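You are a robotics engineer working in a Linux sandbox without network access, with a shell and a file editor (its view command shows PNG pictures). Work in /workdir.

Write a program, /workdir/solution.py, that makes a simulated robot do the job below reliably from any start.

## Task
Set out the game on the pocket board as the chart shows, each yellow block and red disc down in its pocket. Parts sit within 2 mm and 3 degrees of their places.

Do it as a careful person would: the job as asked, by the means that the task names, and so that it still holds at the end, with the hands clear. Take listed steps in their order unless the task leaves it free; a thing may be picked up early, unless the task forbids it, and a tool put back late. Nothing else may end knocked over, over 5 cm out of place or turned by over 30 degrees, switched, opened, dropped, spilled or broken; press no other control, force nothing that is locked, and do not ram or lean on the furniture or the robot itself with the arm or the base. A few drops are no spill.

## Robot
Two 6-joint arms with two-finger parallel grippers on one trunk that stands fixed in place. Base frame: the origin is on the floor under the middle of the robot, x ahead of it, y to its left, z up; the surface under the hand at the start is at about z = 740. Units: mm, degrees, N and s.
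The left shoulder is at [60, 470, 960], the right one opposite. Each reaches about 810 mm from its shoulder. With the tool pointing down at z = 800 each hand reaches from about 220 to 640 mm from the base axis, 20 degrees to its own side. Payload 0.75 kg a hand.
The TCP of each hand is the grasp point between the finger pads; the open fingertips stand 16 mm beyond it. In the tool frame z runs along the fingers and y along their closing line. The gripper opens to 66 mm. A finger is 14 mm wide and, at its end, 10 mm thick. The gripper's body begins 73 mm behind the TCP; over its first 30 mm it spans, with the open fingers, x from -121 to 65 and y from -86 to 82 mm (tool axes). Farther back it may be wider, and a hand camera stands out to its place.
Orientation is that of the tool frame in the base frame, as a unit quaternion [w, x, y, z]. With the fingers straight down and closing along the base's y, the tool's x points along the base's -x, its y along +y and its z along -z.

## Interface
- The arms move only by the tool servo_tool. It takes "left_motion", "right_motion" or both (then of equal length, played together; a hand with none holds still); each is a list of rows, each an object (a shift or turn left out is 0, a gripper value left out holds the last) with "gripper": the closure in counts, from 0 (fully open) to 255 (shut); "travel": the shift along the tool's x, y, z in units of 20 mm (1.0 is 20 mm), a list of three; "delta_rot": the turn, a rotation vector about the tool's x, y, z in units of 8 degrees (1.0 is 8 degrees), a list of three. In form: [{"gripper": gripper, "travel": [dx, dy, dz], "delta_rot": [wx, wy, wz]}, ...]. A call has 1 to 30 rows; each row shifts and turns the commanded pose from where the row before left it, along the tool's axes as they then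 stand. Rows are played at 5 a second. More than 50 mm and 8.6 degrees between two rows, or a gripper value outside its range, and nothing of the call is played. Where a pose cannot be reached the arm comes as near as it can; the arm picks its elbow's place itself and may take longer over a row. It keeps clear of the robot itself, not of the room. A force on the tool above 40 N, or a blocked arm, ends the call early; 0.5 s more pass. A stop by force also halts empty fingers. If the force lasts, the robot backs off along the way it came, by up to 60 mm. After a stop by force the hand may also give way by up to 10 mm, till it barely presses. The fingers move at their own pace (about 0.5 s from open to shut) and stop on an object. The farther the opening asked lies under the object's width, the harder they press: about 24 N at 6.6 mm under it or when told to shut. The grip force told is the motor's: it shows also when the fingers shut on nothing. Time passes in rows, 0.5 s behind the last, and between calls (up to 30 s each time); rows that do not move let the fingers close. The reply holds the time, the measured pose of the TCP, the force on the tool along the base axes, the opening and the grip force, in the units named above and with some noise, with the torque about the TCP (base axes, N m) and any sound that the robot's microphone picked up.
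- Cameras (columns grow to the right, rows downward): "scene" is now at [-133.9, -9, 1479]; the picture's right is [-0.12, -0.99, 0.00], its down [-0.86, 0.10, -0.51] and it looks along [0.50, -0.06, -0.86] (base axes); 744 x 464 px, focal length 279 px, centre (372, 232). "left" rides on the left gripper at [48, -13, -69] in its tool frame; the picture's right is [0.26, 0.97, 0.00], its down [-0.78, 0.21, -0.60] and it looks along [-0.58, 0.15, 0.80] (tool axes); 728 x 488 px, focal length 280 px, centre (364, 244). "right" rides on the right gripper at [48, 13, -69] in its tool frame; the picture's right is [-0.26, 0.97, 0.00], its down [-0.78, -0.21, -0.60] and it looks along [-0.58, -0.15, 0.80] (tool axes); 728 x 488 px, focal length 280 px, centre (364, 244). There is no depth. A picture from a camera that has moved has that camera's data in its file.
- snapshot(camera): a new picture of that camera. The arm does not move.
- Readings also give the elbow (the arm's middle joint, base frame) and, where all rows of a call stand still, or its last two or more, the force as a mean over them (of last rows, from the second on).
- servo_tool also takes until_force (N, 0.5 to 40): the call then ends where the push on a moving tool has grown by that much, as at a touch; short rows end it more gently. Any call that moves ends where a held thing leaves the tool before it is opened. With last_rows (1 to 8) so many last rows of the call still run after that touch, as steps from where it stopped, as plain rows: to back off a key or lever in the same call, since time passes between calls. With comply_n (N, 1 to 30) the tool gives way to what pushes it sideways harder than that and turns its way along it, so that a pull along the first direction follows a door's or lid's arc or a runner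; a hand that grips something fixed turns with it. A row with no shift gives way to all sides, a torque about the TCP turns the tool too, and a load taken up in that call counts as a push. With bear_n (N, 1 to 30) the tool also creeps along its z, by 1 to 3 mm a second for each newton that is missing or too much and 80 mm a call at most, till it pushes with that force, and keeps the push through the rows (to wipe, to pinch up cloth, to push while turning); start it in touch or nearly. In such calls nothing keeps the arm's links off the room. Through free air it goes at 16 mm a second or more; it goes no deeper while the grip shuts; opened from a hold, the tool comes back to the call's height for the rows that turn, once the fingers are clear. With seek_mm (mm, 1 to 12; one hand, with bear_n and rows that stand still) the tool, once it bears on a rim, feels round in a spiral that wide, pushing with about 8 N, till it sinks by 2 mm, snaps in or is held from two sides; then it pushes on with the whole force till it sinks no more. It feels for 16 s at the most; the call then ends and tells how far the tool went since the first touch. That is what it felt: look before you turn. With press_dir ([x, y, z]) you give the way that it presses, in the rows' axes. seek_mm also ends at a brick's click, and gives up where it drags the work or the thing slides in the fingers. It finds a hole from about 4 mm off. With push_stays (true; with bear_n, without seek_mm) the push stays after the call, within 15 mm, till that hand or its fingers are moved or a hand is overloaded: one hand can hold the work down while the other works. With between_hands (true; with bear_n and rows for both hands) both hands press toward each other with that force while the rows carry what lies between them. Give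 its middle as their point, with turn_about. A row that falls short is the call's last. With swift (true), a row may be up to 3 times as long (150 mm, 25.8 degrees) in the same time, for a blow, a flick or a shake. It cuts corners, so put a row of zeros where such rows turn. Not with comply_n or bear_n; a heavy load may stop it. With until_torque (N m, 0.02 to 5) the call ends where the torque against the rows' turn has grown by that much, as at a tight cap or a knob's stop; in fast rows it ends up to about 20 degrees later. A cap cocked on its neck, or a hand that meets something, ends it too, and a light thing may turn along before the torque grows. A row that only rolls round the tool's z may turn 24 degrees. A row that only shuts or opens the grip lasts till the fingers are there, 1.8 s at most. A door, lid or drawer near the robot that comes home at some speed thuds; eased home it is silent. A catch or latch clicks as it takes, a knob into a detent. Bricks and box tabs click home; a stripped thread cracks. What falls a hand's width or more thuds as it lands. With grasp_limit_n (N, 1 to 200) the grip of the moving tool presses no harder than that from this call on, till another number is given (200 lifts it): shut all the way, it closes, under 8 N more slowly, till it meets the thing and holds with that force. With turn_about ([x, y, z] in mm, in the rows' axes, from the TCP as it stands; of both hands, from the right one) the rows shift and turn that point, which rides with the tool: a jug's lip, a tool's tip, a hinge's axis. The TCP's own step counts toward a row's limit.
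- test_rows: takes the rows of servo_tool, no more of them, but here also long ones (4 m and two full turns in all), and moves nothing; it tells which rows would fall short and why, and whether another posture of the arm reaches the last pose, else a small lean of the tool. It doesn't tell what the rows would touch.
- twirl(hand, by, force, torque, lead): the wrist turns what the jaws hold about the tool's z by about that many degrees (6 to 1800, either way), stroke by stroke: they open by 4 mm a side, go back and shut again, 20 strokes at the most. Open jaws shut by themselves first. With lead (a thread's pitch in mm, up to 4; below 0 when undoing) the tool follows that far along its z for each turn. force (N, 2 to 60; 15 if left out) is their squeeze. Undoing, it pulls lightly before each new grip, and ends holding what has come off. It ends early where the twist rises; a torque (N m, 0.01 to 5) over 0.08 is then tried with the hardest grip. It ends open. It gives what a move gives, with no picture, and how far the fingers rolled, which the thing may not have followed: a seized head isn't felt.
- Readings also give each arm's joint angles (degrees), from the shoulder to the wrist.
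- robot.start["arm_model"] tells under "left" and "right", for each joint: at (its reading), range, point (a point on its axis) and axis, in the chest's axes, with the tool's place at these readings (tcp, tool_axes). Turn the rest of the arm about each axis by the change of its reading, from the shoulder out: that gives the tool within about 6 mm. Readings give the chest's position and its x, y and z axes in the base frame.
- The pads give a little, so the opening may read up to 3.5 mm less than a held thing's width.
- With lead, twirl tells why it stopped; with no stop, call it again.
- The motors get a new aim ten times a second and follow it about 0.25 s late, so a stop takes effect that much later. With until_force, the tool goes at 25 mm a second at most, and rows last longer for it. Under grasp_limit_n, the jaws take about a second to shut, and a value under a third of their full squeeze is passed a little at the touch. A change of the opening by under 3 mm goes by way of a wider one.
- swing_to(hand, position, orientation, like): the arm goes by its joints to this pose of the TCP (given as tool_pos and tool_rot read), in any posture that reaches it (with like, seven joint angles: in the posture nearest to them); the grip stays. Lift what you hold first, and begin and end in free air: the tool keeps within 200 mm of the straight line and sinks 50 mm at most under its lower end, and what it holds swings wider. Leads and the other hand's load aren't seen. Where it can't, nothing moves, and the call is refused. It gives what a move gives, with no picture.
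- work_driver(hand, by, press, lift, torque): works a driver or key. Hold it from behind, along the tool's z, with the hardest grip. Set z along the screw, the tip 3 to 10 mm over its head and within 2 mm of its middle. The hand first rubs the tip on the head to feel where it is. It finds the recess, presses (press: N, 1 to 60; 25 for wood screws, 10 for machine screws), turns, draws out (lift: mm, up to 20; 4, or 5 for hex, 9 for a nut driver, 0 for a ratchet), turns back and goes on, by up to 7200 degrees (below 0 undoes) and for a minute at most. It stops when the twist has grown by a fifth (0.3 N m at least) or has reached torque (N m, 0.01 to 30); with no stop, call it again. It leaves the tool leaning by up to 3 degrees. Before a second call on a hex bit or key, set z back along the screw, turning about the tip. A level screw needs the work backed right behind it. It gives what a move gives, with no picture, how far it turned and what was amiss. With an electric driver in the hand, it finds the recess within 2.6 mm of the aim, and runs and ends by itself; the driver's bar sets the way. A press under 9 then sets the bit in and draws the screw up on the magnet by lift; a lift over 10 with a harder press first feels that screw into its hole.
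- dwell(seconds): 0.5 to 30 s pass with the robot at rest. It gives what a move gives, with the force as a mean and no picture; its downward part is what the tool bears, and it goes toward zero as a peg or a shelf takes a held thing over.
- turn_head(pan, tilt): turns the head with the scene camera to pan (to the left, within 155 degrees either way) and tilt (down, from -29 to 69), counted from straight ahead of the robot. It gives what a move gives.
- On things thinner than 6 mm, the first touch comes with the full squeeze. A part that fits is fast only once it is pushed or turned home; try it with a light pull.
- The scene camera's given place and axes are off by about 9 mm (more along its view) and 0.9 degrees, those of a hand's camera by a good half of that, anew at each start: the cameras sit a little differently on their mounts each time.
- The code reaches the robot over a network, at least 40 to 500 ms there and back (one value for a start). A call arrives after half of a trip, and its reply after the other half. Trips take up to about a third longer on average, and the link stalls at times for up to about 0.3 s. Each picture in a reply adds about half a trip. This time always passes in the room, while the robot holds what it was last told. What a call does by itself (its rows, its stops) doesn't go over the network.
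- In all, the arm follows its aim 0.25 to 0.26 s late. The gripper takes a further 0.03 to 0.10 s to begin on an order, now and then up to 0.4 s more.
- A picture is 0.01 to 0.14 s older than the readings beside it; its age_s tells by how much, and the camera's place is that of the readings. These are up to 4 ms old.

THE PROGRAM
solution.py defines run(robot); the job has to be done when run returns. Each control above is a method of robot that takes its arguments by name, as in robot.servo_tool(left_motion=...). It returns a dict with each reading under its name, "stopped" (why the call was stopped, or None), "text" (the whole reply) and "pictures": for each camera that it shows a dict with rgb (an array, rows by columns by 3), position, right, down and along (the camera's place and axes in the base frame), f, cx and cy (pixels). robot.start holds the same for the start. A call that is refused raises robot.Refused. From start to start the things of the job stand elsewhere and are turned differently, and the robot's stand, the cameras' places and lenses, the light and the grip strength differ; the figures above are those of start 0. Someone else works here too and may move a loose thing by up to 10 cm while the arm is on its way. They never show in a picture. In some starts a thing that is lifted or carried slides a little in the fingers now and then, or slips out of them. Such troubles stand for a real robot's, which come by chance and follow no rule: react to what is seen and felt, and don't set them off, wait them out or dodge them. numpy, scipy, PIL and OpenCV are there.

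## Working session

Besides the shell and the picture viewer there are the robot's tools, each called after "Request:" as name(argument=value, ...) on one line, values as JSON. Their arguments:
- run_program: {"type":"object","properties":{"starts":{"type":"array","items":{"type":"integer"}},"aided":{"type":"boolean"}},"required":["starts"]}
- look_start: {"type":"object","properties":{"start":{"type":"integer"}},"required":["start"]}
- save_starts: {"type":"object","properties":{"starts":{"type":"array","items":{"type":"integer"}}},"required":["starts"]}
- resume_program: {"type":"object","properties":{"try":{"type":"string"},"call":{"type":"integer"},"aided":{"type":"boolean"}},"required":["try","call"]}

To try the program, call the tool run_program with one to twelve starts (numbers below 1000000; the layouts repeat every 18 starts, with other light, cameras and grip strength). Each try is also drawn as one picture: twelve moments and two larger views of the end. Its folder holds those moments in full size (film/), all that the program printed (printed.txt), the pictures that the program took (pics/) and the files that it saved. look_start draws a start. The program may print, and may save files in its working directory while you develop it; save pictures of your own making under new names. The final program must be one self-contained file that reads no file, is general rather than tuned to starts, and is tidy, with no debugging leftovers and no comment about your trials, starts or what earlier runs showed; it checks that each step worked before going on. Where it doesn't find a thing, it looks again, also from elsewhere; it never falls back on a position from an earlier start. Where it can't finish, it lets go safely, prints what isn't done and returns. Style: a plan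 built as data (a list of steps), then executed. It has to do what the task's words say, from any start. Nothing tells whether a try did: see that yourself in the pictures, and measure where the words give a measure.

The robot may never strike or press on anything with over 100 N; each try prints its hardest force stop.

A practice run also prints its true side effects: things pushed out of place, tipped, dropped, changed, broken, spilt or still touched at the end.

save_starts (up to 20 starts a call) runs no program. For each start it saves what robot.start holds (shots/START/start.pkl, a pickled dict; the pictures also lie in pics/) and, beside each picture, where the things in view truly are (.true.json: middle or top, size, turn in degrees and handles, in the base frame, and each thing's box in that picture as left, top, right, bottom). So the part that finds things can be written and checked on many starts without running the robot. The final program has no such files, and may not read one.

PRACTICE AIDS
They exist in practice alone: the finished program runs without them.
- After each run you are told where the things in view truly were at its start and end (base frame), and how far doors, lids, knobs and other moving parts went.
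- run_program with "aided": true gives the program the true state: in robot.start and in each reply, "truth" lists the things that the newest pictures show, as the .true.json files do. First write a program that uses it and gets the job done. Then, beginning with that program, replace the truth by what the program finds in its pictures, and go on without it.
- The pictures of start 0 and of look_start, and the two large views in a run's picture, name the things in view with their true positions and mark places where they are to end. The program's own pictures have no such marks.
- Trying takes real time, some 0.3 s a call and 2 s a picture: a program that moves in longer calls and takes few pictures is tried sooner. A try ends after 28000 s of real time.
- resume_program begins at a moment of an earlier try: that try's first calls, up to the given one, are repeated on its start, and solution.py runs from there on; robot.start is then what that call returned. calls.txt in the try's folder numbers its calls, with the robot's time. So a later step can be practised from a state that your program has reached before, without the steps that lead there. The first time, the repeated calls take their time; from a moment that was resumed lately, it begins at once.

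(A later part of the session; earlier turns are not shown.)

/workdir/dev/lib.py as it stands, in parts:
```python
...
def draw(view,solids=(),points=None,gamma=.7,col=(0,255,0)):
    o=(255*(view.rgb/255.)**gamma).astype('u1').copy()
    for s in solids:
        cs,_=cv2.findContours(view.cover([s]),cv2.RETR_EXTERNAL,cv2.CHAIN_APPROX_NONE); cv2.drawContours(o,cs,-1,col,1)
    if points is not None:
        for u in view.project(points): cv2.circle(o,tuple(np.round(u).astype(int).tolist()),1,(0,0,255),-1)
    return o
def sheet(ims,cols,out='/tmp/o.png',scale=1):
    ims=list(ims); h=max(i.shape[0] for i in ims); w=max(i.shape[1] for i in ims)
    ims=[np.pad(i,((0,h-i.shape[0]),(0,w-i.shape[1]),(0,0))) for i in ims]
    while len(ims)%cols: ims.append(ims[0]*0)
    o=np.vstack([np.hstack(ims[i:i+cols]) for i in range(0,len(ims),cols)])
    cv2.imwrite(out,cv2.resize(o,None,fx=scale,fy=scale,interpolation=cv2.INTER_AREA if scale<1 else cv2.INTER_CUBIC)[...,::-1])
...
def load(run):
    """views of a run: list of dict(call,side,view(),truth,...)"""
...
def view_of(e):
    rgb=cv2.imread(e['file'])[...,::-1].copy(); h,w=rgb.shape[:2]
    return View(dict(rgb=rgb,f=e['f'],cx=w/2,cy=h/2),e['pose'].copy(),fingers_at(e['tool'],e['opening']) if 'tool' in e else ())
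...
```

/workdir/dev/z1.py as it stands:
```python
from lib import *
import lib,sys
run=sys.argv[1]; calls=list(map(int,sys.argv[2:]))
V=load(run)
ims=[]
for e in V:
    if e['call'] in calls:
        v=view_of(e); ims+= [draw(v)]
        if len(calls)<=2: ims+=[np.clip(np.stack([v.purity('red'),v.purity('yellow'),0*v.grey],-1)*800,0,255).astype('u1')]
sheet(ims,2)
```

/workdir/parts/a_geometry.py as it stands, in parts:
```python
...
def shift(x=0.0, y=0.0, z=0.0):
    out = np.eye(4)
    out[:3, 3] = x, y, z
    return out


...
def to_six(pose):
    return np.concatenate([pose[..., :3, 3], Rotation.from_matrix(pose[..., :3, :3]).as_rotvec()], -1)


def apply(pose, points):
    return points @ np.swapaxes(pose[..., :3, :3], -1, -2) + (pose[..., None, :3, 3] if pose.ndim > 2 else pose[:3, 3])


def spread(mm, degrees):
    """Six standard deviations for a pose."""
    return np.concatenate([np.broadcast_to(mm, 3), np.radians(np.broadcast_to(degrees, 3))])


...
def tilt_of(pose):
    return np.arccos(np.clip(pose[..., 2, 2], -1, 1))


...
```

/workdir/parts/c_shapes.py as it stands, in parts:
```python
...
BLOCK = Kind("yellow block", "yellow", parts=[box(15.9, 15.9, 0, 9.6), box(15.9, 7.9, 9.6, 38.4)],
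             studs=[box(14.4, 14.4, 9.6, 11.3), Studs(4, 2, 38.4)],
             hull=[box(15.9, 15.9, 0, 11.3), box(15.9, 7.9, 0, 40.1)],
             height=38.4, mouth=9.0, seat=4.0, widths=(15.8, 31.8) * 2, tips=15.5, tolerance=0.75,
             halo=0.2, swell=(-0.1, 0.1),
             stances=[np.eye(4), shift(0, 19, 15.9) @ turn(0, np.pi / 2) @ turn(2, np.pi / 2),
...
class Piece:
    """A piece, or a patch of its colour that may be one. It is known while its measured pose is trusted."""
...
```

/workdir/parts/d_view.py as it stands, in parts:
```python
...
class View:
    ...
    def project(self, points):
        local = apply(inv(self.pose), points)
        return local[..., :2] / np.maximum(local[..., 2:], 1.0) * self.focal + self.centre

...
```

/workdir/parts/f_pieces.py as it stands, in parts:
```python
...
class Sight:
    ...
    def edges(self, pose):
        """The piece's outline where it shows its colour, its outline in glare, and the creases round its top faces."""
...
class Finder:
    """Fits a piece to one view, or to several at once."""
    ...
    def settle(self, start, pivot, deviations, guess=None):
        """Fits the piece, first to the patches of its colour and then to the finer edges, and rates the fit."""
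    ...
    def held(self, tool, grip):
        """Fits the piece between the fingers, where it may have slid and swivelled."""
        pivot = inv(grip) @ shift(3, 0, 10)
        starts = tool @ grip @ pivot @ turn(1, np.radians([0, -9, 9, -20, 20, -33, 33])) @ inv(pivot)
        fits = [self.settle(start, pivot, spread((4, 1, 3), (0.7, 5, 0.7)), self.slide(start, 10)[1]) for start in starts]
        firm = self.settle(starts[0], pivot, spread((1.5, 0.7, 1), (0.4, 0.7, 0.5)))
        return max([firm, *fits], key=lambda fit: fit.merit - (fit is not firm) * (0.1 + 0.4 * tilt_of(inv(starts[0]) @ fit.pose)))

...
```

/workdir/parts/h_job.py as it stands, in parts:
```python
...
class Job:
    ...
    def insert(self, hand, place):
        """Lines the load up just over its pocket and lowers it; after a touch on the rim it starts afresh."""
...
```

```bash
cd /workdir/runs; awk '/^-- 3[12][0-9] /{f=1} f' 025_start139/notes.txt | sed -n 1,110p | cut -c1-200
```

```text
-- 311 check left yellow[-0.11 62.73]
board 269 269 [ 0.    0.28 -0.27 -0.    0.01 -0.02]
board 367 367 [-0.2  -0.05  0.01  0.01 -0.08  0.05]
locate yellow [-0.42 62.55  3.57] tilt 0.5 yaw 0.2 n 2 col 0.74 share 0.86 match 0.96 handicap 0.00
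-- 316 pick right yellow[ -58.09 -238.44] [-62. -62.]
hold 0 3 lean 10 cost 0.1
board 50 50 [-0.21  0.1   0.06  0.09  0.06 -0.04]
confirm 229 0.84 0.99 [-0.26 -0.27 -0.33  0.41  0.06 -0.07]
reach 34 [ 0.91  0.03 -0.14] [ 1.  -0.3  1.9]
reach 16 [0.57 0.47 0.11] [-0.3 -0.2  1.2]
reach 0.5 [1.05 0.62 0.23] [0.2 0.6 1.2]
reach [1.05 0.62 0.73] [0.2 0.6 1.2]
width 14.8
-- 326 insert right [-62. -62.]
carry cost 0.2 margin 29
board 204 204 [-0.01  0.33 -0.03  0.06  0.09  0.03]
in hand 0.65 0.89 0.98 [ 0.61  0.1  -0.27  0.06 -0.02 -0.05]
gate 0 [ 0.81 -0.47  6.89] [-0.3  0.3  0.5] [0. 0.]
gate 1 [1.42 0.64 9.24] [-1.8 -3.   1.8] [-0.33  0.19]
gate 2 [-0.11  0.73  7.87] [-0.1 -0.6  0.7] [-0.89 -0.07]
lower [-0.44  0.74  5.16] [-1.8 -3.2  8.6]
board 195 195 [-0.07  0.18  0.13  0.03  0.01  0.  ]
in hand 0.74 0.90 0.99 [ 1.29 -0.09 -4.58 -0.14 -3.02  0.12]
gate 3 [-0.03 -0.5   7.4 ] [-1.1 -3.3 -0.2] [-0.89 -0.07]
lower [-0.14 -0.71  2.1 ] [-1.5 -1.8  0.1]
push [0.21 0.24 1.28] [-0.7 -0.9  0.6]
push [ 0.28  0.35 -0.43] [-0.8 -1.8  2.5]
-- 354 check right yellow[-61.15 -61.59]
board 381 381 [-0.18  0.56 -0.06  0.13  0.14  0.02]
board 415 415 [-0.25  0.15 -0.01  0.02 -0.    0.05]
locate yellow [-61.45 -61.47   3.75] tilt 0.1 yaw 0.1 n 2 col 0.82 share 0.87 match 0.94 handicap 0.00
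-- 359 pick right yellow[   0.27 -171.68] [-62.   0.]
hold 3 3 lean 10 cost 0.1
board 194 194 [ 0.1   0.01  0.43  0.01 -0.05 -0.13]
confirm 219 0.94 0.96 [-0.36 -0.23 -0.44  0.03  0.03  0.19]
locate red [-33. -81.   6.] none
reach 34 [0.19 0.65 0.96] [0.9 0.2 1. ]
reach 16 [0.91 0.5  0.58] [-0.1  0.2  1.4]
reach 0.5 [0.11 0.52 0.68] [-0.3 -0.4  1.3]
reach [0.11 0.52 1.18] [-0.3 -0.4  1.3]
width 30.4
-- 368 insert right [-62.   0.]
carry cost 2.1 margin 22
board 184 184 [-0.18  0.38 -0.22  0.06  0.13 -0.  ]
in hand 0.84 0.72 0.98 [ -0.06  -5.22  -7.29 -11.65  -0.32   0.06]
gate 1 [ 0.05 -0.16  7.5 ] [-0.7 -0.1  0.2] [0. 0.]
lower [0.42 0.33 3.85] [-1.2 -1.8  6.4]
board 221 221 [ 0.19  0.08  0.16 -0.01 -0.06  0.07]
in hand 0.85 0.70 0.99 [-0.05  0.04 -0.18  0.27 -0.07 -0.04]
gate 2 [1.35 0.03 7.57] [-0.1  0.8  2.6] [0. 0.]
gate 3 [-0.8   0.81  8.12] [ 0.1 -0.3  1.7] [-0.54 -0.01]
lower [-0.29  0.67  3.53] [ 0.1 -0.8  5.9]
board 221 221 [ 0.07 -0.08  0.02  0.01  0.   -0.06]
in hand 0.85 0.69 0.99 [-0.   -0.02 -0.29  0.34 -0.01  0.02]
gate 4 [-0.39 -0.46  6.73] [0.9 0.2 1.5] [-0.54 -0.01]
lower [-0.01 -0.36  3.38] [-1.5 -2.3  3.1]
push [ 0.07 -0.19  3.3 ] [-0.2 -0.3  6.2]
board 224 224 [-0.05 -0.07  0.07 -0.03 -0.03 -0.01]
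in hand 0.86 0.72 0.99 [ 0.02 -0.04 -0.21  0.2  -0.02  0.1 ]
gate 5 [-0.2  -0.19  7.3 ] [-0.2 -0.7  0.5] [-0.54 -0.01]
lower [ 0.05 -0.08  3.31] [-1.2 -0.5  5.1]
TROUBLE 404 a yellow block does not go into its pocket
board 248 248 [ 0.09  0.14 -0.13  0.04 -0.12 -0.01]
in hand 0.82 0.94 0.99 [ 0.06  3.83 -0.56  7.82 -0.08 -0.08]
landing cost 0.0 tilt 1 [  50.32 -224.83    0.4 ]
down [ 0.75  0.55 -0.98] [-0.4 -1.4  4. ]
-- 417 survey
survey r[ -73. -165.]1.00K r[61. -0.]1.00K r[-62.  62.]1.00K y[61. 62.]1.00K y[-0. 62.]1.00K y[-61. -61.]1.00K y[  51. -224.]1.00 y[  64. -147.]1.00K r[ 0. -0.]1.00K
board 0 0 [0. 0. 0. 0. 0. 0.]
board 0 0 [0. 0. 0. 0. 0. 0.]
locate yellow [  50.52 -223.98   -0.26] tilt 0.2 yaw 90.1 n 2 col 0.88 share 0.95 match 0.99 handicap 0.00
next red [ -72.81 -165.38] (0, -1) 0.0 [('right', array([  0., -62.]))]
next yellow [  63.86 -147.47] (1, -1) 0.4 [('right', array([ 62., -62.]))]
next yellow [  50.48 -224.04] (-1, 0) 0.0 [('right', array([-62.,   0.]))]
-- 423 pick right red[ -72.81 -165.38] [  0. -62.]
hold 22 3 lean 10 cost 0.1
board 58 38 [ 0.12  0.4  -0.1   0.03  0.04  0.01]
confirm 286 0.85 0.98 [-0.06 -0.   -0.24  0.05 -0.15 -0.  ]
locate yellow [-67.99 -87.48  -2.54] tilt 104.0 yaw -100.6 n 1 col 0.40 share 0.53 match 0.88 handicap 0.18
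TROUBLE 426 a yellow block has turned up in a new place
-- 430 survey
survey r[ -73. -165.]1.00 r[61. -0.]1.00 r[-62.  62.]1.00 y[61. 62.]1.00 y[-0. 62.]1.00 y[-61. -61.]1.00 y[  50. -224.]1.00 y[  64. -147.]1.00 r[ 0. -0.]1.00 y[-49. -90.]1.00
board 27 27 [ 0.13 -0.13 -0.01  0.02  0.09 -0.1 ]
board 0 0 [0. 0. 0. 0. 0. 0.]
locate yellow [  50.53 -223.93   -0.35] tilt 0.6 yaw 89.7 n 2 col 0.78 share 0.87 match 0.97 handicap 0.00
board 19 17 [ 0.33  0.24  0.2  -0.01  0.01  0.  ]
board 275 273 [-0.5   0.08  0.16  0.02  0.02 -0.07]
locate red [ -72.46 -165.57    0.03] tilt 0.9 yaw -0.0 n 2 col 0.90 share 0.90 match 0.98 handicap 0.00
board 141 141 [-0.68  0.16  0.25  0.04  0.06 -0.03]
board 298 298 [ 0.06 -1.14  0.09 -0.07  0.1   0.04]
locate yellow [  63.82 -147.1    -0.2 ] tilt 0.5 yaw 172.1 n 2 col 0.69 share 0.79 match 0.95 handicap 0.00
board 405 402 [ 0.03  0.22  0.16  0.02 -0.05 -0.07]
board 233 233 [-0.4  -0.02  0.14  0.09  0.05  0.03]
locate yellow [-62.16 -84.65   2.25] tilt 86.6 yaw 0.1 n 2 col 0.22 share 0.77 match 0.99 handicap 0.18
board 300 300 [ 0.28  0.29  0.37  0.11  0.16 -0.1 ]
locate yellow [-62.24 -84.66   2.12] tilt 86.7 yaw -0.3 n 3 col 0.20 share 0.76 match 0.98 handicap 0.18
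board 313 313 [-0.3  -0.69  0.31 -0.02 -0.01  0.02]
locate yellow [-62.24 -84.7    1.85] tilt 86.6 yaw -0.3 n 4 col 0.18 share 0.72 match 0.98 handicap 0.18
board 307 307 [-0.5  -0.56  0.1  -0.11  0.11 -0.04]
board 260 260 [-0.09  0.28  0.19  0.17 -0.08  0.05]
locate red [61.21 -0.52  8.14] tilt 0.5 yaw 0.0 n 2 col 0.86 share 0.92 match 0.93 handicap 0.00
board 380 380 [ 0.11  0.57  0.49  0.1   0.01 -0.04]
board 347 347 [ 0.14  0.08  0.24  0.03 -0.05 -0.01]
locate red [ 0.34 -0.21  8.73] tilt 0.9 yaw 0.0 n 2 col 0.88 share 0.93 match 0.93 handicap 0.00
board 235 235 [ 0.03 -0.15 -0.03 -0.09 -0.16  0.04]
board 364 364 [ 0.13  0.42  0.57  0.13  0.07 -0.02]
locate yellow [61.24 62.07  3.98] tilt 0.6 yaw 90.3 n 2 col 0.76 share 0.87 match 0.95 handicap 0.00
board 380 380 [-0.21  0.04 -0.28 -0.08 -0.    0.02]
board 415 415 [-0.2  -0.22  0.05 -0.1   0.05 -0.04]
locate red [-62.    62.42   8.97] tilt 1.2 yaw -0.0 n 2 col 0.91 share 0.86 match 0.98 handicap 0.00
```

```bash
cd /workdir/runs; sed -n 366,420p 025_start139/calls.txt | cut -c1-200; ls 025_start139/pics | awk -F_ '{print}' | sed -n 1,400p | tr '\n' ' ' | cut -c1-200; cat /workdir/dev/lib.py
```

```text
366 890.4 s servo_tool
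367 892.1 s servo_tool
368 894.6 s servo_tool
369 897.7 s servo_tool
370 899.8 s servo_tool
371 900.0 s snapshot
372 902.9 s servo_tool
373 905.0 s servo_tool
374 907.5 s servo_tool
375 909.4 s servo_tool
376 912.1 s servo_tool
377 913.4 s servo_tool
378 915.3 s servo_tool
379 917.4 s servo_tool
380 919.9 s servo_tool
381 921.7 s servo_tool
382 921.9 s snapshot
383 925.6 s servo_tool
384 927.5 s servo_tool
385 929.6 s servo_tool
386 932.1 s servo_tool
387 934.0 s servo_tool
388 936.7 s servo_tool
389 938.0 s servo_tool
390 939.9 s servo_tool
391 941.9 s servo_tool
392 944.5 s servo_tool
393 946.3 s servo_tool
394 946.5 s snapshot
395 950.5 s servo_tool
396 951.8 s servo_tool
397 953.1 s servo_tool
398 955.0 s servo_tool
399 957.1 s servo_tool
400 959.6 s servo_tool
401 961.4 s servo_tool
402 961.6 s snapshot
403 965.4 s servo_tool
404 966.6 s servo_tool
405 967.9 s servo_tool
406 970.4 s servo_tool
407 971.3 s swing_to
408 971.4 s snapshot
409 977.2 s servo_tool
410 978.9 s servo_tool
411 981.6 s servo_tool
412 982.9 s servo_tool
413 984.2 s servo_tool
414 985.9 s servo_tool
415 988.4 s servo_tool
416 990.5 s servo_tool
417 994.0 s servo_tool
418 994.2 s snapshot
419 996.4 s servo_tool
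420 999.7 s servo_tool
000_left.json 000_left.png 000_right.json 000_right.png 000_scene.json 000_scene.png 012_scene.json 012_scene.png 013_scene.json 013_scene.png 015_left.json 015_left.png 019_left.json 019_left.png 024
import glob,pickle
exec(''.join(open(f).read() for f in sorted(glob.glob('/workdir/parts/[a-y]_*.py'))))
note=print
keep=lambda *a,**k:None
MOVES=[]
np.set_printoptions(suppress=True,precision=2,linewidth=200)
def draw(view,solids=(),points=None,gamma=.7,col=(0,255,0)):
    o=(255*(view.rgb/255.)**gamma).astype('u1').copy()
    for s in solids:
        cs,_=cv2.findContours(view.cover([s]),cv2.RETR_EXTERNAL,cv2.CHAIN_APPROX_NONE); cv2.drawContours(o,cs,-1,col,1)
    if points is not None:
        for u in view.project(points): cv2.circle(o,tuple(np.round(u).astype(int).tolist()),1,(0,0,255),-1)
    return o
def sheet(ims,cols,out='/tmp/o.png',scale=1):
    ims=list(ims); h=max(i.shape[0] for i in ims); w=max(i.shape[1] for i in ims)
    ims=[np.pad(i,((0,h-i.shape[0]),(0,w-i.shape[1]),(0,0))) for i in ims]
    while len(ims)%cols: ims.append(ims[0]*0)
    o=np.vstack([np.hstack(ims[i:i+cols]) for i in range(0,len(ims),cols)])
    cv2.imwrite(out,cv2.resize(o,None,fx=scale,fy=scale,interpolation=cv2.INTER_AREA if scale<1 else cv2.INTER_CUBIC)[...,::-1])
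import json,os
def load(run):
    """views of a run: list of dict(call,side,view(),truth,...)"""
    d=glob.glob(f'/workdir/runs/{run}*')[0]
    L=pickle.load(open(d+'/log.pkl','rb'))
    files=[f for f in sorted(glob.glob(d+'/pics/*.png'),key=lambda f:int(os.path.basename(f).split('_')[0])) if not os.path.basename(f).startswith('000')]
    out=[];k=0
    for i,e in enumerate(L):
        if e['tag']=='view':
            e=dict(e); e['file']=files[k]; k+=1; e['truth']=L[i-1]['reply'].get('truth'); assert e['side'] in e['file'],(e['file'],e['side'])
            out.append(e)
    return out
def view_of(e):
    rgb=cv2.imread(e['file'])[...,::-1].copy(); h,w=rgb.shape[:2]
    return View(dict(rgb=rgb,f=e['f'],cx=w/2,cy=h/2),e['pose'].copy(),fingers_at(e['tool'],e['opening']) if 'tool' in e else ())
def crop(v,piece,edges=True,size=110,z=3):
    c=np.round(v.project(piece.middle)).astype(int)
    o=(255*(v.rgb/255.)**.7).astype('u1'); y=np.repeat(np.clip(v.colours[piece.kind.colour]*2+30,0,255).astype('u1')[...,None],3,2)
    res=[]
    for im in (o,y):
        im=np.pad(im,((size,size),(size,size),(0,0)))[c[1]:c[1]+2*size,c[0]:c[0]+2*size]
        im=cv2.resize(im,None,fx=z,fy=z,interpolation=cv2.INTER_CUBIC)
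        m=Finder(v,piece.kind,[]).edges(piece.pose)
        for u,f in zip(v.project(apply(piece.pose,m[0])),m[2]):
            cv2.circle(im,tuple(np.round((u-c+size+.5)*z).astype(int).tolist()),1,(0,255,0) if f.any() else (255,0,255),-1)
        res.append(im)
    return res

def truths(e,board):
    out=[]
    for t in e['truth'] or []:
        k=BLOCK if t['name']=='glued block' else DISC if t['name']=='thick disc' else None
        if k:
            c=np.array(t['centre'])-[*board,740]
            p=Piece(k,shift(*c)@turn(2,np.radians(t['yaw']))@shift(z=-k.height/2),True); p.tilt=t['tilt']; out.append(p)
    return out
```

```bash
cd /workdir/runs; sed -n 75,125p 025_start126/notes.txt | cut -c1-230
```

```text
-- 113 pick right red[ -96.28 -210.07] [  0. -62.]
hold 12 4 lean 20 cost 2.5
board 100 100 [ 0.11 -0.35 -0.57 -0.02 -0.01  0.01]
confirm 295 0.77 0.99 [-0.4   0.2  -0.13  0.07 -0.25  0.  ]
locate yellow [ -13.01 -220.76   -3.32] tilt 90.0 yaw 177.3 n 1 col 0.99 share 1.00 match 1.00 handicap 0.10
TROUBLE 117 a yellow block has turned up in a new place
-- 122 survey
survey r[-26. 217.]1.00 r[ -96. -210.]1.00 r[150. 195.]1.00 r[61. -0.]1.00 y[ 54. 263.]1.00 y[ -18. -127.]1.00 y[ 69. 142.]1.00 y[160. -13.]1.00 y[ 132. -231.]1.00 y[ -32. -220.]1.00
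board 18 18 [-0.   -0.09 -0.08  0.01  0.03 -0.03]
board 0 0 [0. 0. 0. 0. 0. 0.]
locate yellow [ 131.57 -231.3    -0.52] tilt 0.2 yaw 14.5 n 2 col 0.95 share 0.89 match 1.00 handicap 0.00
board 0 0 [0. 0. 0. 0. 0. 0.]
board 29 29 [ 0.37 -0.18  0.04  0.01  0.    0.04]
locate red [ -96.12 -209.9     0.39] tilt 0.6 yaw 0.0 n 2 col 0.94 share 0.85 match 0.97 handicap 0.00
board 207 207 [ 0.37 -0.72 -0.24  0.05  0.02 -0.13]
board 99 99 [-0.15 -0.28 -0.12  0.07 -0.16  0.17]
locate yellow [ -17.77 -127.21   19.  ] none
board 137 137 [ 0.15 -0.1  -0.4   0.02 -0.02  0.03]
locate yellow [ -17.77 -127.21   19.  ] none
board 93 93 [ 0.45  0.65  0.7   0.3   0.05 -0.12]
board 457 457 [ 0.4  -0.2  -0.09 -0.05  0.05  0.06]
locate yellow [159.75 -13.46  -0.55] tilt 0.2 yaw 36.3 n 2 col 0.89 share 0.82 match 0.99 handicap 0.00
board 329 329 [ 0.09  0.11 -0.02  0.12 -0.07  0.02]
board 296 296 [ 0.23  0.29  0.01  0.13 -0.13  0.03]
locate red [61.34 -0.29  7.97] tilt 0.7 yaw 0.0 n 2 col 0.88 share 0.94 match 0.95 handicap 0.00
board 157 157 [0.1  0.91 0.25 0.01 0.07 0.07]
board 468 467 [ 0.42  0.33  0.   -0.06 -0.03  0.01]
locate yellow [ 69.15 142.15  -0.03] tilt 0.2 yaw 163.1 n 2 col 0.84 share 0.84 match 0.99 handicap 0.00
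board 461 459 [ 0.43  0.45 -0.57  0.05  0.02 -0.05]
board 44 44 [ 0.65  0.6  -0.23 -0.04  0.04  0.  ]
locate red [149.92 195.21   0.69] tilt 1.7 yaw -0.0 n 2 col 0.95 share 0.90 match 0.99 handicap 0.00
board 121 121 [-0.74  0.16 -0.72 -0.    0.09 -0.1 ]
board 0 0 [0. 0. 0. 0. 0. 0.]
locate red [-26.1  216.98   0.83] tilt 2.1 yaw -0.0 n 2 col 0.93 share 0.81 match 0.98 handicap 0.00
board 0 0 [0. 0. 0. 0. 0. 0.]
board 0 0 [0. 0. 0. 0. 0. 0.]
locate yellow [ 54.01 262.2    0.13] tilt 0.6 yaw 63.5 n 2 col 0.75 share 0.73 match 0.97 handicap 0.00
board 47 47 [ 1.4  -0.65  0.6  -0.04  0.05 -0.03]
board 0 0 [0. 0. 0. 0. 0. 0.]
locate yellow [ -21.73 -220.89    0.21] tilt 0.7 yaw 87.6 n 2 col 0.95 share 0.85 match 0.99 handicap 0.00
next red [ -96.07 -209.86] (0, -1) 7.0 [('right', array([  0., -62.]))]
next red [149.78 195.31] (0, 0) 2.0 [('left', array([0., 0.]))]
next red [-26.22 216.8 ] (-1, 1) 0.0 [('left', array([-62.,  62.]))]
next yellow [ 131.65 -231.29] (1, -1) 0.0 [('right', array([ 62., -62.]))]
next yellow [ 69.14 142.08] (1, 1) 1.3 [('left', array([62., 62.]))]
next yellow [ 53.9  262.37] (0, 1) 0.2 [('left', array([ 0., 62.]))]
next yellow [ -21.61 -221.08] (-1, -1) 0.0 [('right', array([-62., -62.]))]
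next yellow [159.74 -13.55] (-1, 0) 0.0 [('right', array([-62.,   0.]))]
-- 171 pick right red[ -96.07 -209.86] [  0. -62.]
hold 0 0 lean -20 cost 7.5
board 42 42 [ 0.22 -0.4  -0.25  0.03 -0.02  0.04]
```

```bash
cd /workdir/dev; OMP_NUM_THREADS=1 python3 z1.py 025_start139 371 382 394 402 408 426
```

```text
(no output)
```

View /tmp/o.png

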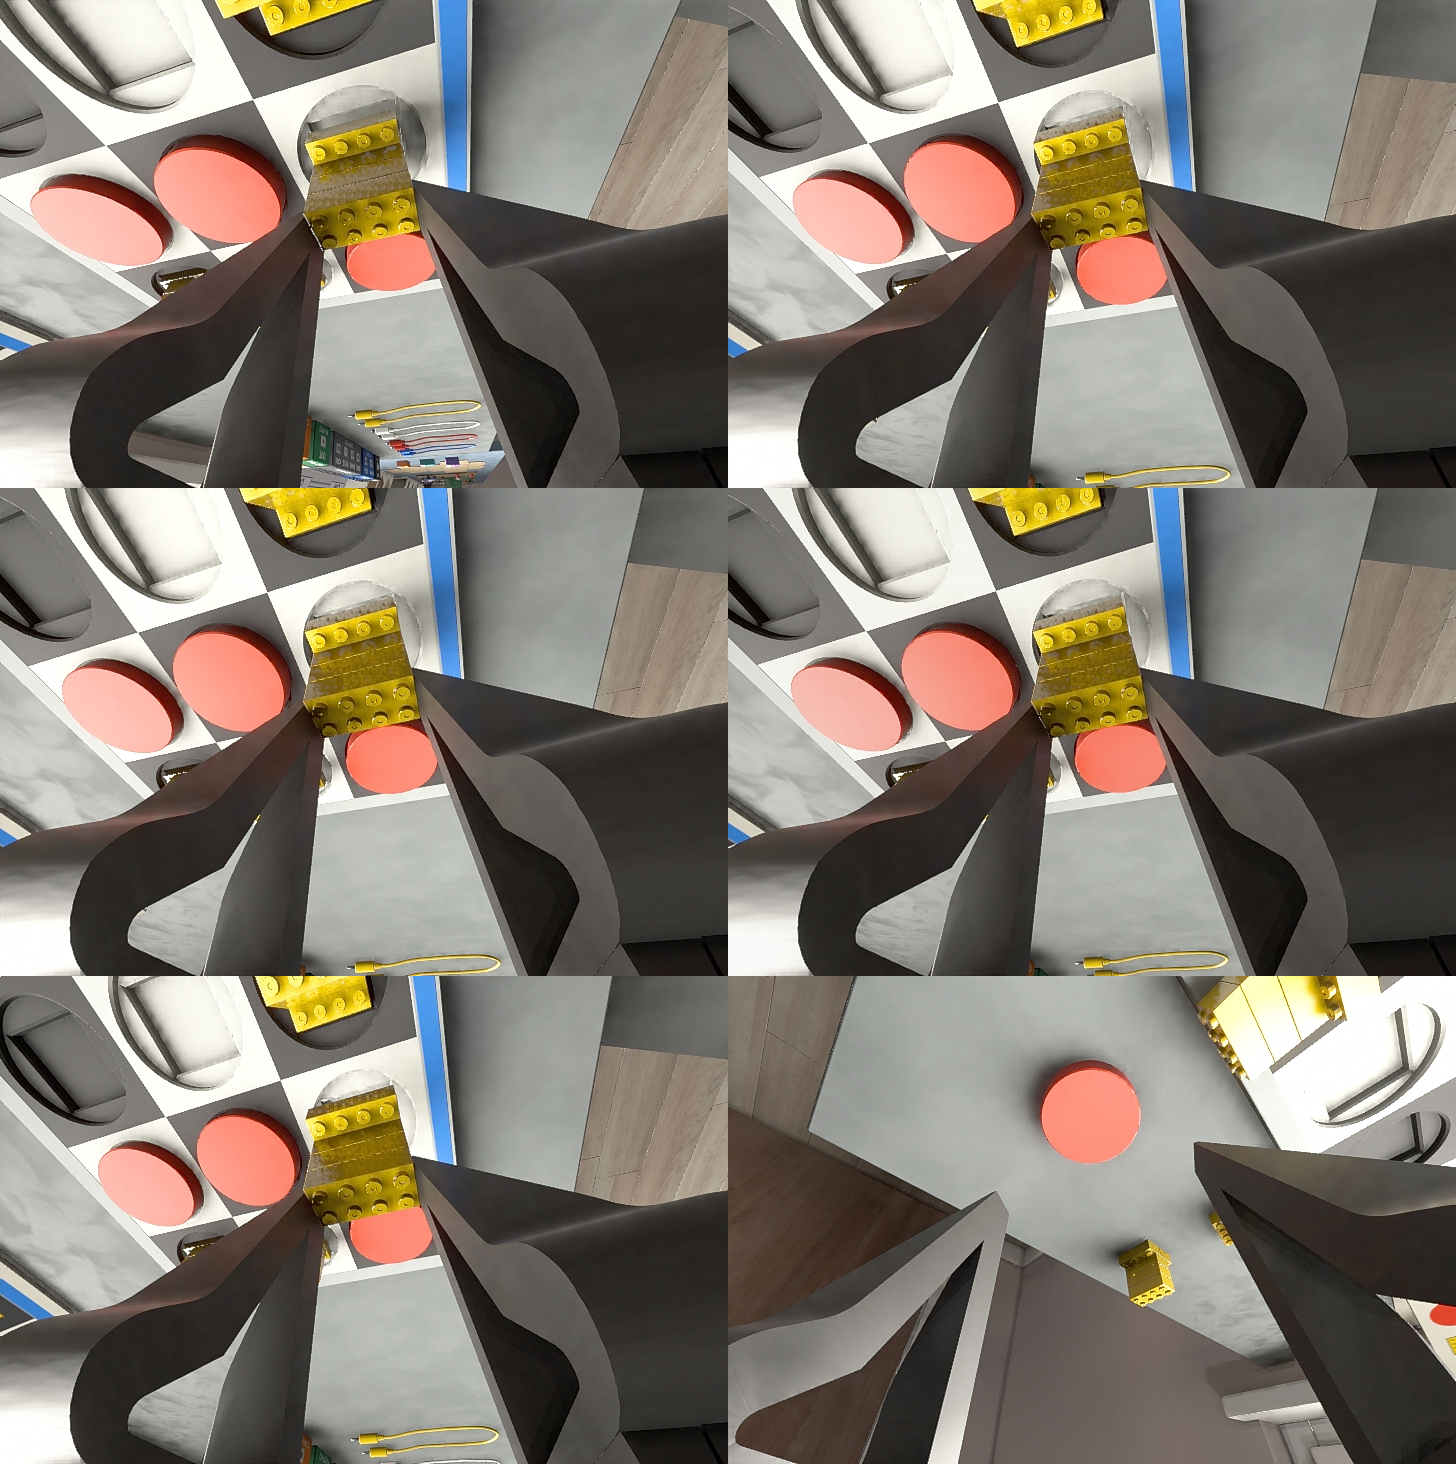

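```bash
cd /workdir/dev; cat > /tmp/a1.py <<'E'
from lib import *
d='/workdir/runs/025_start139'
L=pickle.load(open(d+'/log.pkl','rb'))
for e in L:
    if 404<=e['call']<=426:
        if e['tag']=='view':
            print(e['call'],'view',e['side'], *( [e['tool'][:3,3], (e['tool']@e['grip'])[:3,3], np.degrees(tilt_of(e['tool']@e['grip'])), to_six(e['grip'])/spread(1,1)] if 'tool' in e else []))
        else:
            r=e['reply']; print(e['call'],e['tag'],r.get('right_tool_pos'),r.get('right_force'),r.get('text','')[-200:])
for e in L:
    if e['tag']=='view' and e['call'] in (371,382,394,402,408): print(e['call'], (e['tool']@e['grip'])[:3,3], inv(e['grip'])[:3,3])
E
OMP_NUM_THREADS=1 PYTHONPATH=. python3 /tmp/a1.py
OMP_NUM_THREADS=1 python3 - <<'E'
import sys; sys.path.insert(0,'/workdir/dev')
from lib import *
V=load('025_start139')
ims=[]
for e in V:
    if e['side']=='scene' and e['call']>100:
        v=view_of(e); c=np.round(v.project(np.array([0,-30,0.]))).astype(int)
        ims.append(cv2.resize(draw(v)[c[1]-50:c[1]+50,c[0]-70:c[0]+70],None,fx=4,fy=4,interpolation=cv2.INTER_CUBIC)); print(e['call'])
sheet(ims[:4],2)
E
```

```text
119
418
431
511
624Traceback (most recent call last):
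  File "/tmp/a1.py", line 1, in <module>
    from lib import *
  File "/workdir/dev/lib.py", line 2, in <module>
    exec(''.join(open(f).read() for f in sorted(glob.glob('/workdir/parts/[a-y]_*.py'))))
    ~~~~^^^^^^^^^^^^^^^^^^^^^^^^^^^^^^^^^^^^^^^^^^^^^^^^^^^^^^^^^^^^^^^^^^^^^^^^^^^^^^^^^
  File "<string>", line 10, in <module>
ModuleNotFoundError: No module named 'cv2'
```

View /tmp/o.png

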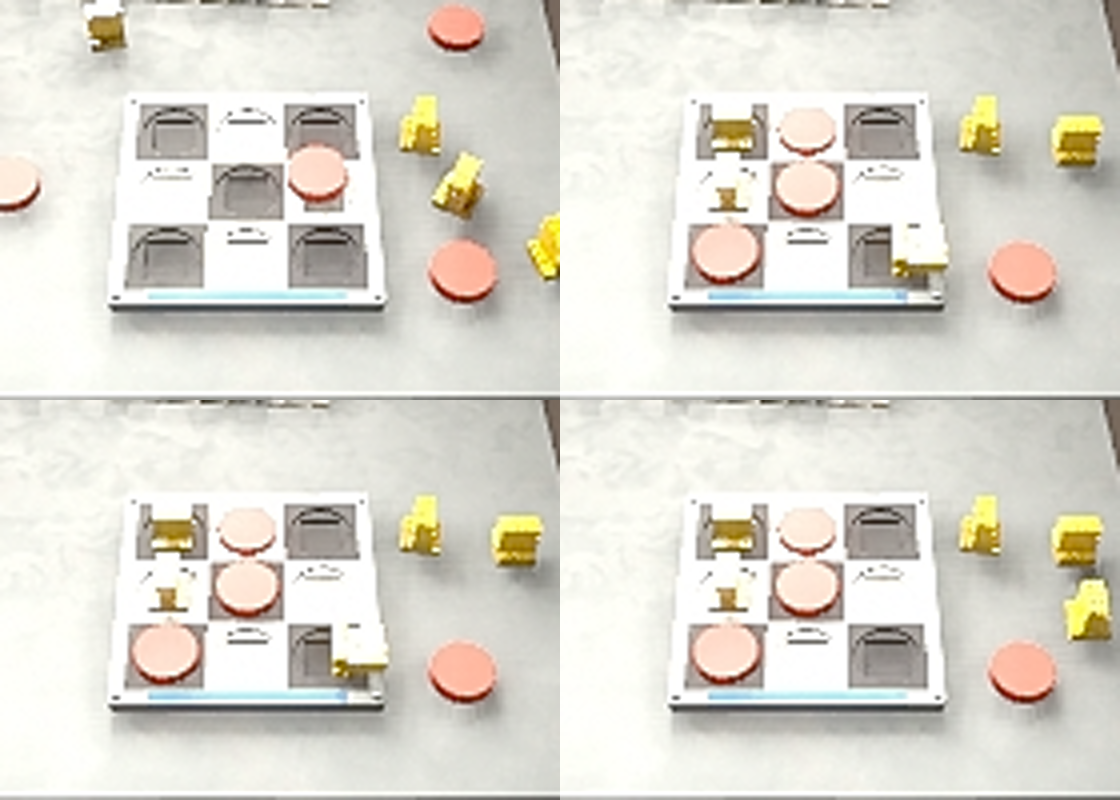

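```bash
cd /workdir/dev; echo $PYTHONPATH; cp /tmp/a1.py a1.py; OMP_NUM_THREADS=1 python3 a1.py; cat ed.py
```

```text
404 servo_tool [362.7, 8.0, 790.6] [-1.2, -0.5, 5.1] 
405 servo_tool [362.6, 8.0, 790.7] [0.9, 1.1, 0.2] 
406 servo_tool [362.1, 7.3, 828.3] [0.3, 0.5, -1.8] 
407 swing_to [361.5, 6.4, 826.3] [0.9, 0.5, 0.9] 
408 snapshot None None 
408 view right [-63.39   4.1   84.77] [-62.94  -2.16  43.17] 0.45369505106044894 [  5.39  -0.06  41.72 127.14 126.16   0.3 ]
409 servo_tool [475.6, -227.3, 820.1] [3.4, 1.8, -1.5] 
410 servo_tool [476.8, -225.7, 802.5] [-1.2, -0.2, 0.8] 
411 servo_tool [480.1, -224.6, 784.8] [1.2, 0.1, 1.2] 
412 servo_tool [480.2, -224.4, 784.6] [-0.4, -1.4, 4.0] 
413 servo_tool [480.3, -224.3, 784.7] [0.1, -0.3, 3.3] 
414 servo_tool [480.5, -224.1, 784.5] [1.6, 1.2, -0.1] 
415 servo_tool [478.2, -225.1, 796.1] [0.8, 0.5, -2.1] 
416 servo_tool [476.0, -226.4, 825.9] [0.1, 0.4, -1.7] 
417 servo_tool [303.3, -390.8, 1049.7] [0.5, 1.4, -0.8] 
418 snapshot None None 
418 view scene
419 servo_tool [302.9, -390.2, 1050.6] [-0.1, 0.1, -1.2] 
420 servo_tool [440.2, -213.0, 854.4] [-2.0, -1.6, 1.2] 
421 snapshot None None 
421 view right [  16.72 -212.75  114.4 ] [  24.09 -221.5    72.62] 16.47254616088582 [   9.21   -0.02   42.33 -124.31 -123.46    8.22]
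422 servo_tool [487.0, -190.7, 853.5] [-4.9, -3.0, 0.5] 
423 snapshot None None 
423 view right [  62.12 -192.2   114.89] [  53.38 -199.42   73.09] 16.317947719402095 [   9.21   -0.02   42.33 -124.31 -123.46    8.22]
424 servo_tool [487.2, -190.6, 853.4] [-3.0, -2.8, 0.3] 
425 servo_tool [344.5, -159.8, 826.6] [2.2, 2.6, -1.7] 
426 snapshot None None 
426 view right [ -78.98 -160.45   86.33] [ -80.68 -159.6    43.05] 2.738246649406734 [   9.21   -0.02   42.33 -124.31 -123.46    8.22]
371 [-61.36  -1.53  25.2 ] [-0.02 -3.38 34.06]
382 [-61.06   0.46  26.88] [ 0.27 -6.55 40.87]
394 [-62.62   0.04  26.64] [ 0.37 -6.39 41.08]
402 [-62.2    0.37  25.9 ] [ 0.38 -6.13 41.41]
408 [-62.94  -2.16  43.17] [ 0.37 -5.94 41.64]
def sub(f,a,b):
    f='/workdir/parts/'+f; s=open(f).read(); assert a in s,(f,a); open(f,'w').write(s.replace(a,b))
def between(f,a,b,new):
    f='/workdir/parts/'+f; s=open(f).read(); i=s.index(a); j=s.index(b,i) if b else len(s); open(f,'w').write(s[:i]+new+s[j:])
```

```bash
cd /workdir/dev; cat > a2.py <<'E'
from lib import *
V={e['call']:e for e in load('025_start139')}
true=V[421]['grip']
def show(v,pose,s):
    p=Piece(BLOCK,pose); c=np.round(v.project(p.middle)).astype(int); size=90; z=3
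    res=[]
    for im in ((255*(v.rgb/255.)**.7).astype('u1'), np.repeat(np.clip(s.evidence*120+128,0,255).astype('u1')[...,None],3,2)):
        im=np.pad(im,((size,size),(size,size),(0,0)))[c[1]:c[1]+2*size,c[0]:c[0]+2*size]
        im=cv2.resize(im,None,fx=z,fy=z,interpolation=cv2.INTER_CUBIC)
        for m,col in zip(s.edges(pose),((0,255,0),(0,0,255),(255,0,255))):
            for u in v.project(apply(pose,m[0])): cv2.circle(im,tuple(np.round((u-c+size+.5)*z).astype(int).tolist()),1,col,-1)
        res.append(im)
    return res
ims=[]
for c in (371,394,408):
    e=V[c]; v=view_of(e); F=Finder([v],BLOCK,[])
    fit=F.held(e['tool'],e['grip'])
    pivot=inv(true)@shift(3,0,10)
    t=F.settle(e['tool']@true,pivot,spread((4,1,3),(.7,5,.7)))
    for f in (fit,t): print(c,'%.2f %.2f merit %.2f'%(f.share,f.match,f.merit),f.sought,to_six(inv(e['tool']@true)@f.pose)/spread(1,1))
    ims+=show(v,fit.pose,F.sights[0])[:1]+show(v,t.pose,F.sights[0])
sheet(ims,3)
E
OMP_NUM_THREADS=1 python3 a2.py
```

```text
371 0.70 0.98 merit 1.64 193 [ 0.   -3.57  1.81 -8.67  0.12 -0.02]
371 0.73 0.98 merit 1.68 191 [-0.06 -4.08  0.11 -7.    0.37  0.01]
394 0.69 0.99 merit 1.64 192 [-0.07 -3.65  1.28 -8.02  0.1  -0.02]
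394 0.75 0.99 merit 1.71 192 [-0.09 -3.92  0.41 -7.2   0.23  0.03]
408 0.94 0.98 merit 1.88 201 [ 0.    0.   -0.02  0.02 -0.02  0.02]
408 0.93 0.98 merit 1.87 201 [ 0.   -0.   -0.02  0.02 -0.01  0.01]
```

View /tmp/o.png

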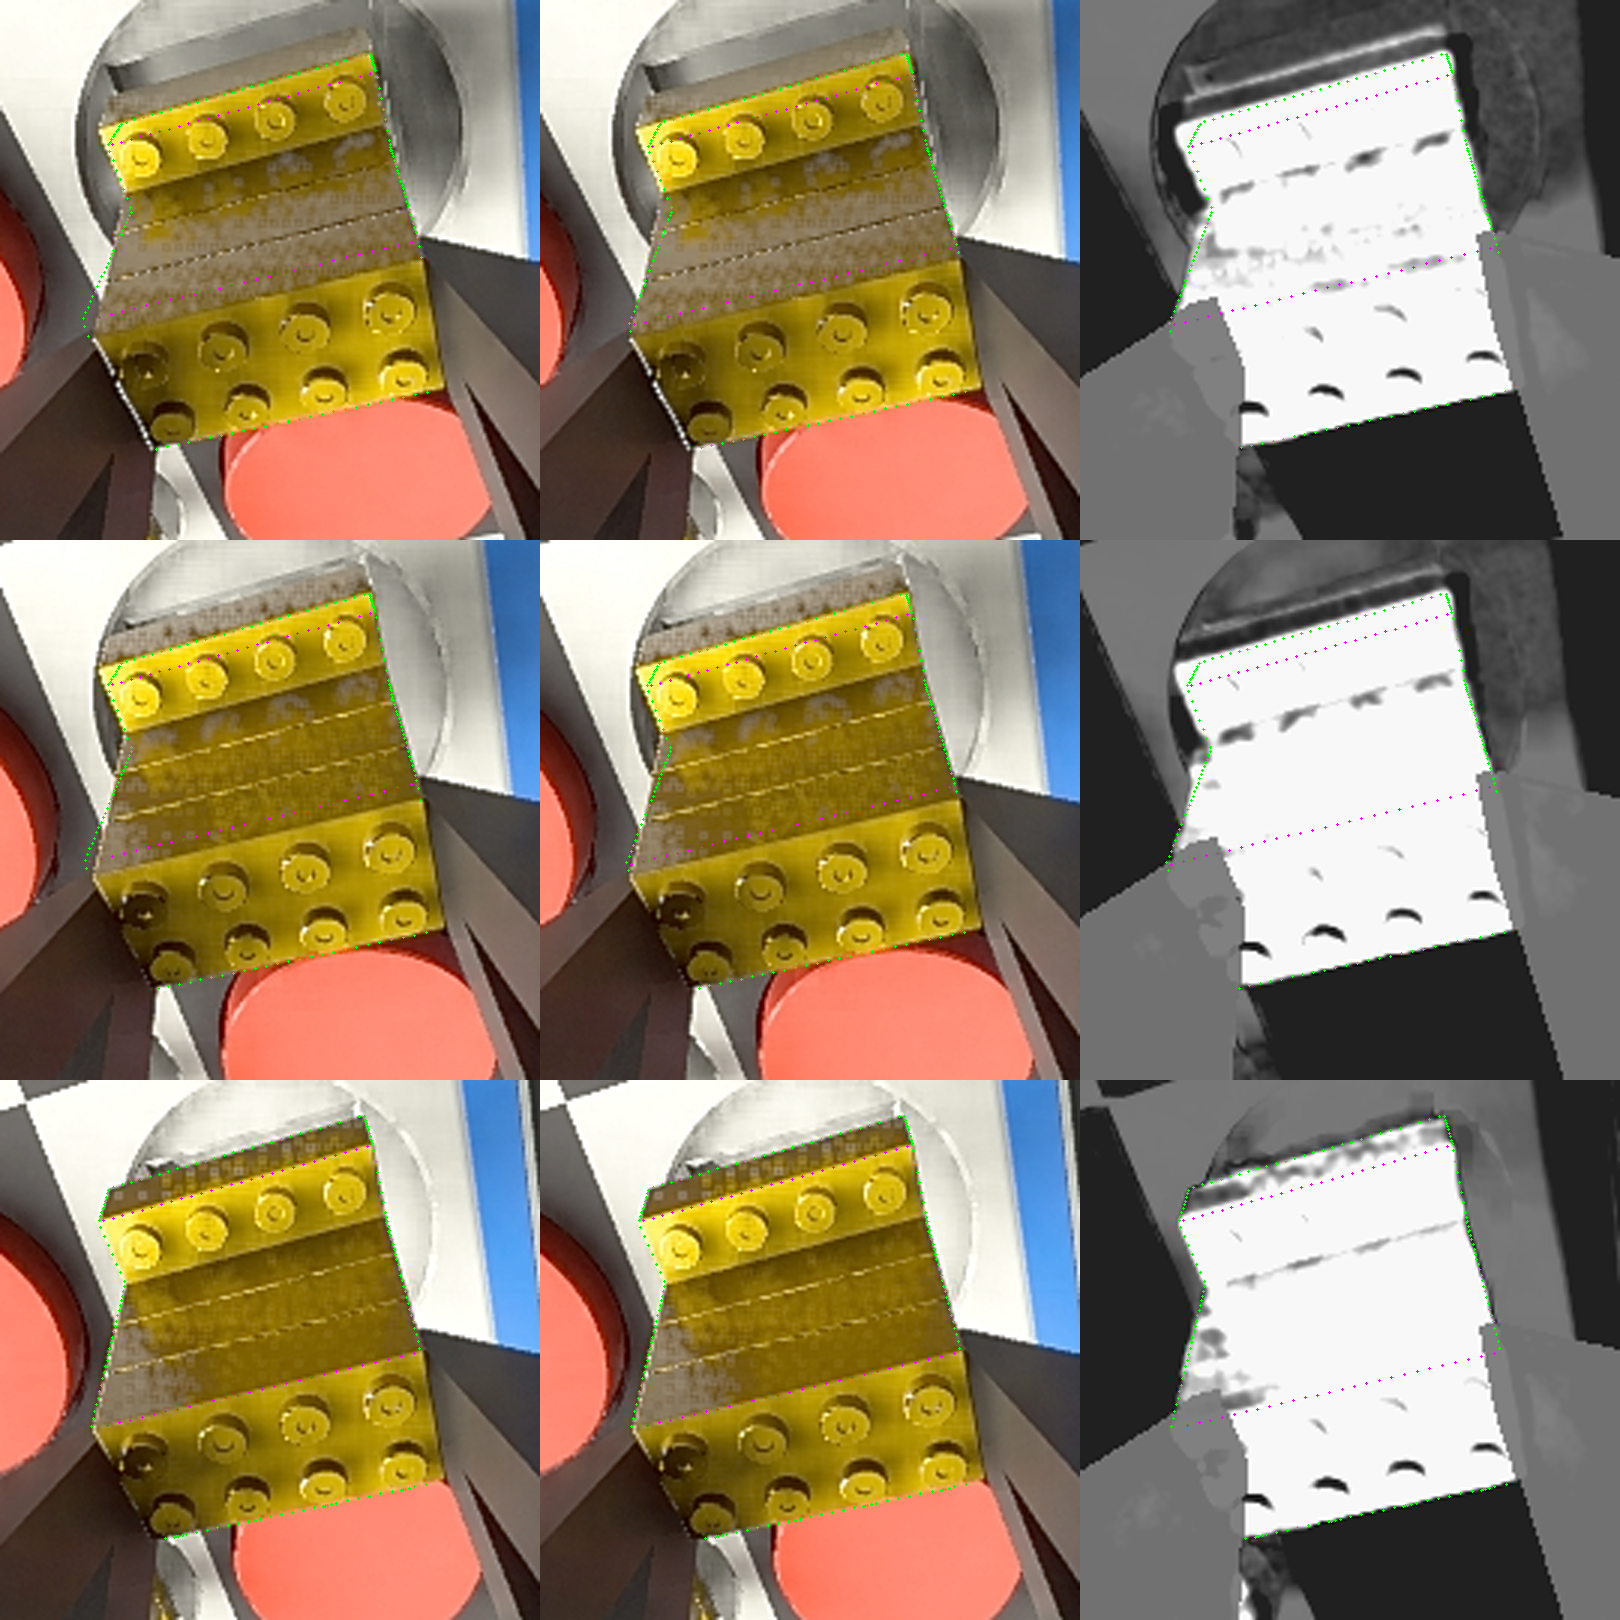

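```bash
cd /workdir/runs; ls; python3 - <<'E'
import glob,re
def nums(s): return [float(x) for x in re.findall(r'-?\d+\.?\d*',s)]
import collections
rows=[]
for f in sorted(glob.glob('/workdir/runs/02[0-9]*/notes.txt')):
    kind=None;cur=None
    for l in open(f):
        if l.startswith('--'):
            if 'pick' in l: kind='y' if 'yellow' in l else 'r'
            cur=None
            if 'insert' in l:
                cur=dict(f=f.split('/')[-2],call=l.split()[1],kind=kind,hand=[],low=0); rows.append(cur)
        elif cur is not None and l.startswith('in hand'): cur['hand'].append(nums(l))
        elif cur is not None and l.startswith('lower'): cur['low']+=1
for k in 'yr':
    R=[r for r in rows if r['kind']==k and r['hand']]
    print(k,len(R),collections.Counter(r['low'] for r in R))
for r in rows:
    if r['kind']=='y' and r['hand'] and (r['low']>2 or r['hand'][0][-8]<.78): print(r['f'],r['call'],r['low'],[h[-8:] for h in r['hand']][:2])
E
```

```text
002_start10
003_start0
004_start0
005_start6
006_start10
006_start5
006_start6
007_start0
008_start0
009_start0
010_start0
011_start0
013_start0
014_start0
015_start0
016_start0
017_start0
018_start1
018_start4
018_start5
018_start6
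019_start1
019_start4
020_start5
020_start6
021_start110
021_start111
021_start115
021_start116
021_start117
021_start118
022_start111
023_start119
023_start120
023_start121
023_start122
024_start119
024_start121
024_start123
024_start124
025_start125
025_start126
025_start137
025_start138
025_start139
025_start140
y 107 Counter({1: 94, 2: 9, 3: 2, 4: 2})
r 91 Counter({1: 71, 2: 14, 0: 3, 3: 3})
020_start5 355 1 [[0.69, 0.95, -0.18, -1.0, 0.81, -1.01, 0.06, -0.57]]
021_start110 318 1 [[0.7, 0.96, 0.47, 0.25, -0.6, 0.31, 0.33, -0.31]]
021_start111 242 3 [[0.8, 0.92, 2.24, 0.24, 0.48, -0.16, -25.48, 0.06], [0.8, 0.84, -1.74, -0.22, -0.36, 0.31, 25.71, -0.22]]
021_start111 399 4 [[0.93, 1.0, -0.09, -0.83, 1.34, 2.3, -0.08, -0.02], [0.94, 1.0, 0.0, -0.03, 0.11, 0.17, 0.02, -0.04]]
021_start111 507 1 [[0.77, 0.98, -0.1, 0.19, 0.07, 0.23, -0.03, 0.13]]
021_start115 250 3 [[0.81, 0.9, -0.89, 0.03, -0.86, -0.03, 0.05, 0.1], [0.8, 0.9, -0.07, -0.01, -0.07, -0.01, -0.08, 0.03]]
021_start118 288 1 [[0.67, 0.96, 0.11, 0.39, -0.68, 0.21, 0.1, 0.0]]
021_start118 357 1 [[0.72, 0.97, 0.93, 0.49, -1.37, -0.02, -0.06, 0.16]]
023_start119 496 1 [[0.71, 0.92, 0.58, 0.02, -0.72, -0.06, -0.38, -0.49]]
023_start122 459 1 [[0.75, 0.96, 0.65, -0.26, -0.07, -0.03, -0.01, -0.15]]
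024_start121 292 1 [[0.76, 0.97, 0.0, 0.08, -0.24, 0.18, -0.05, 0.27]]
025_start125 359 2 [[0.77, 0.98, 0.43, 0.46, -1.08, 0.34, -0.22, 0.58], [0.75, 0.99, 0.06, 0.03, -0.03, 0.05, -0.05, 0.26]]
025_start139 368 4 [[0.72, 0.98, -0.06, -5.22, -7.29, -11.65, -0.32, 0.06], [0.7, 0.99, -0.05, 0.04, -0.18, 0.27, -0.07, -0.04]]
025_start140 345 1 [[0.7, 0.95, 2.06, 0.34, -2.42, 0.58, -0.43, -0.3]]
```

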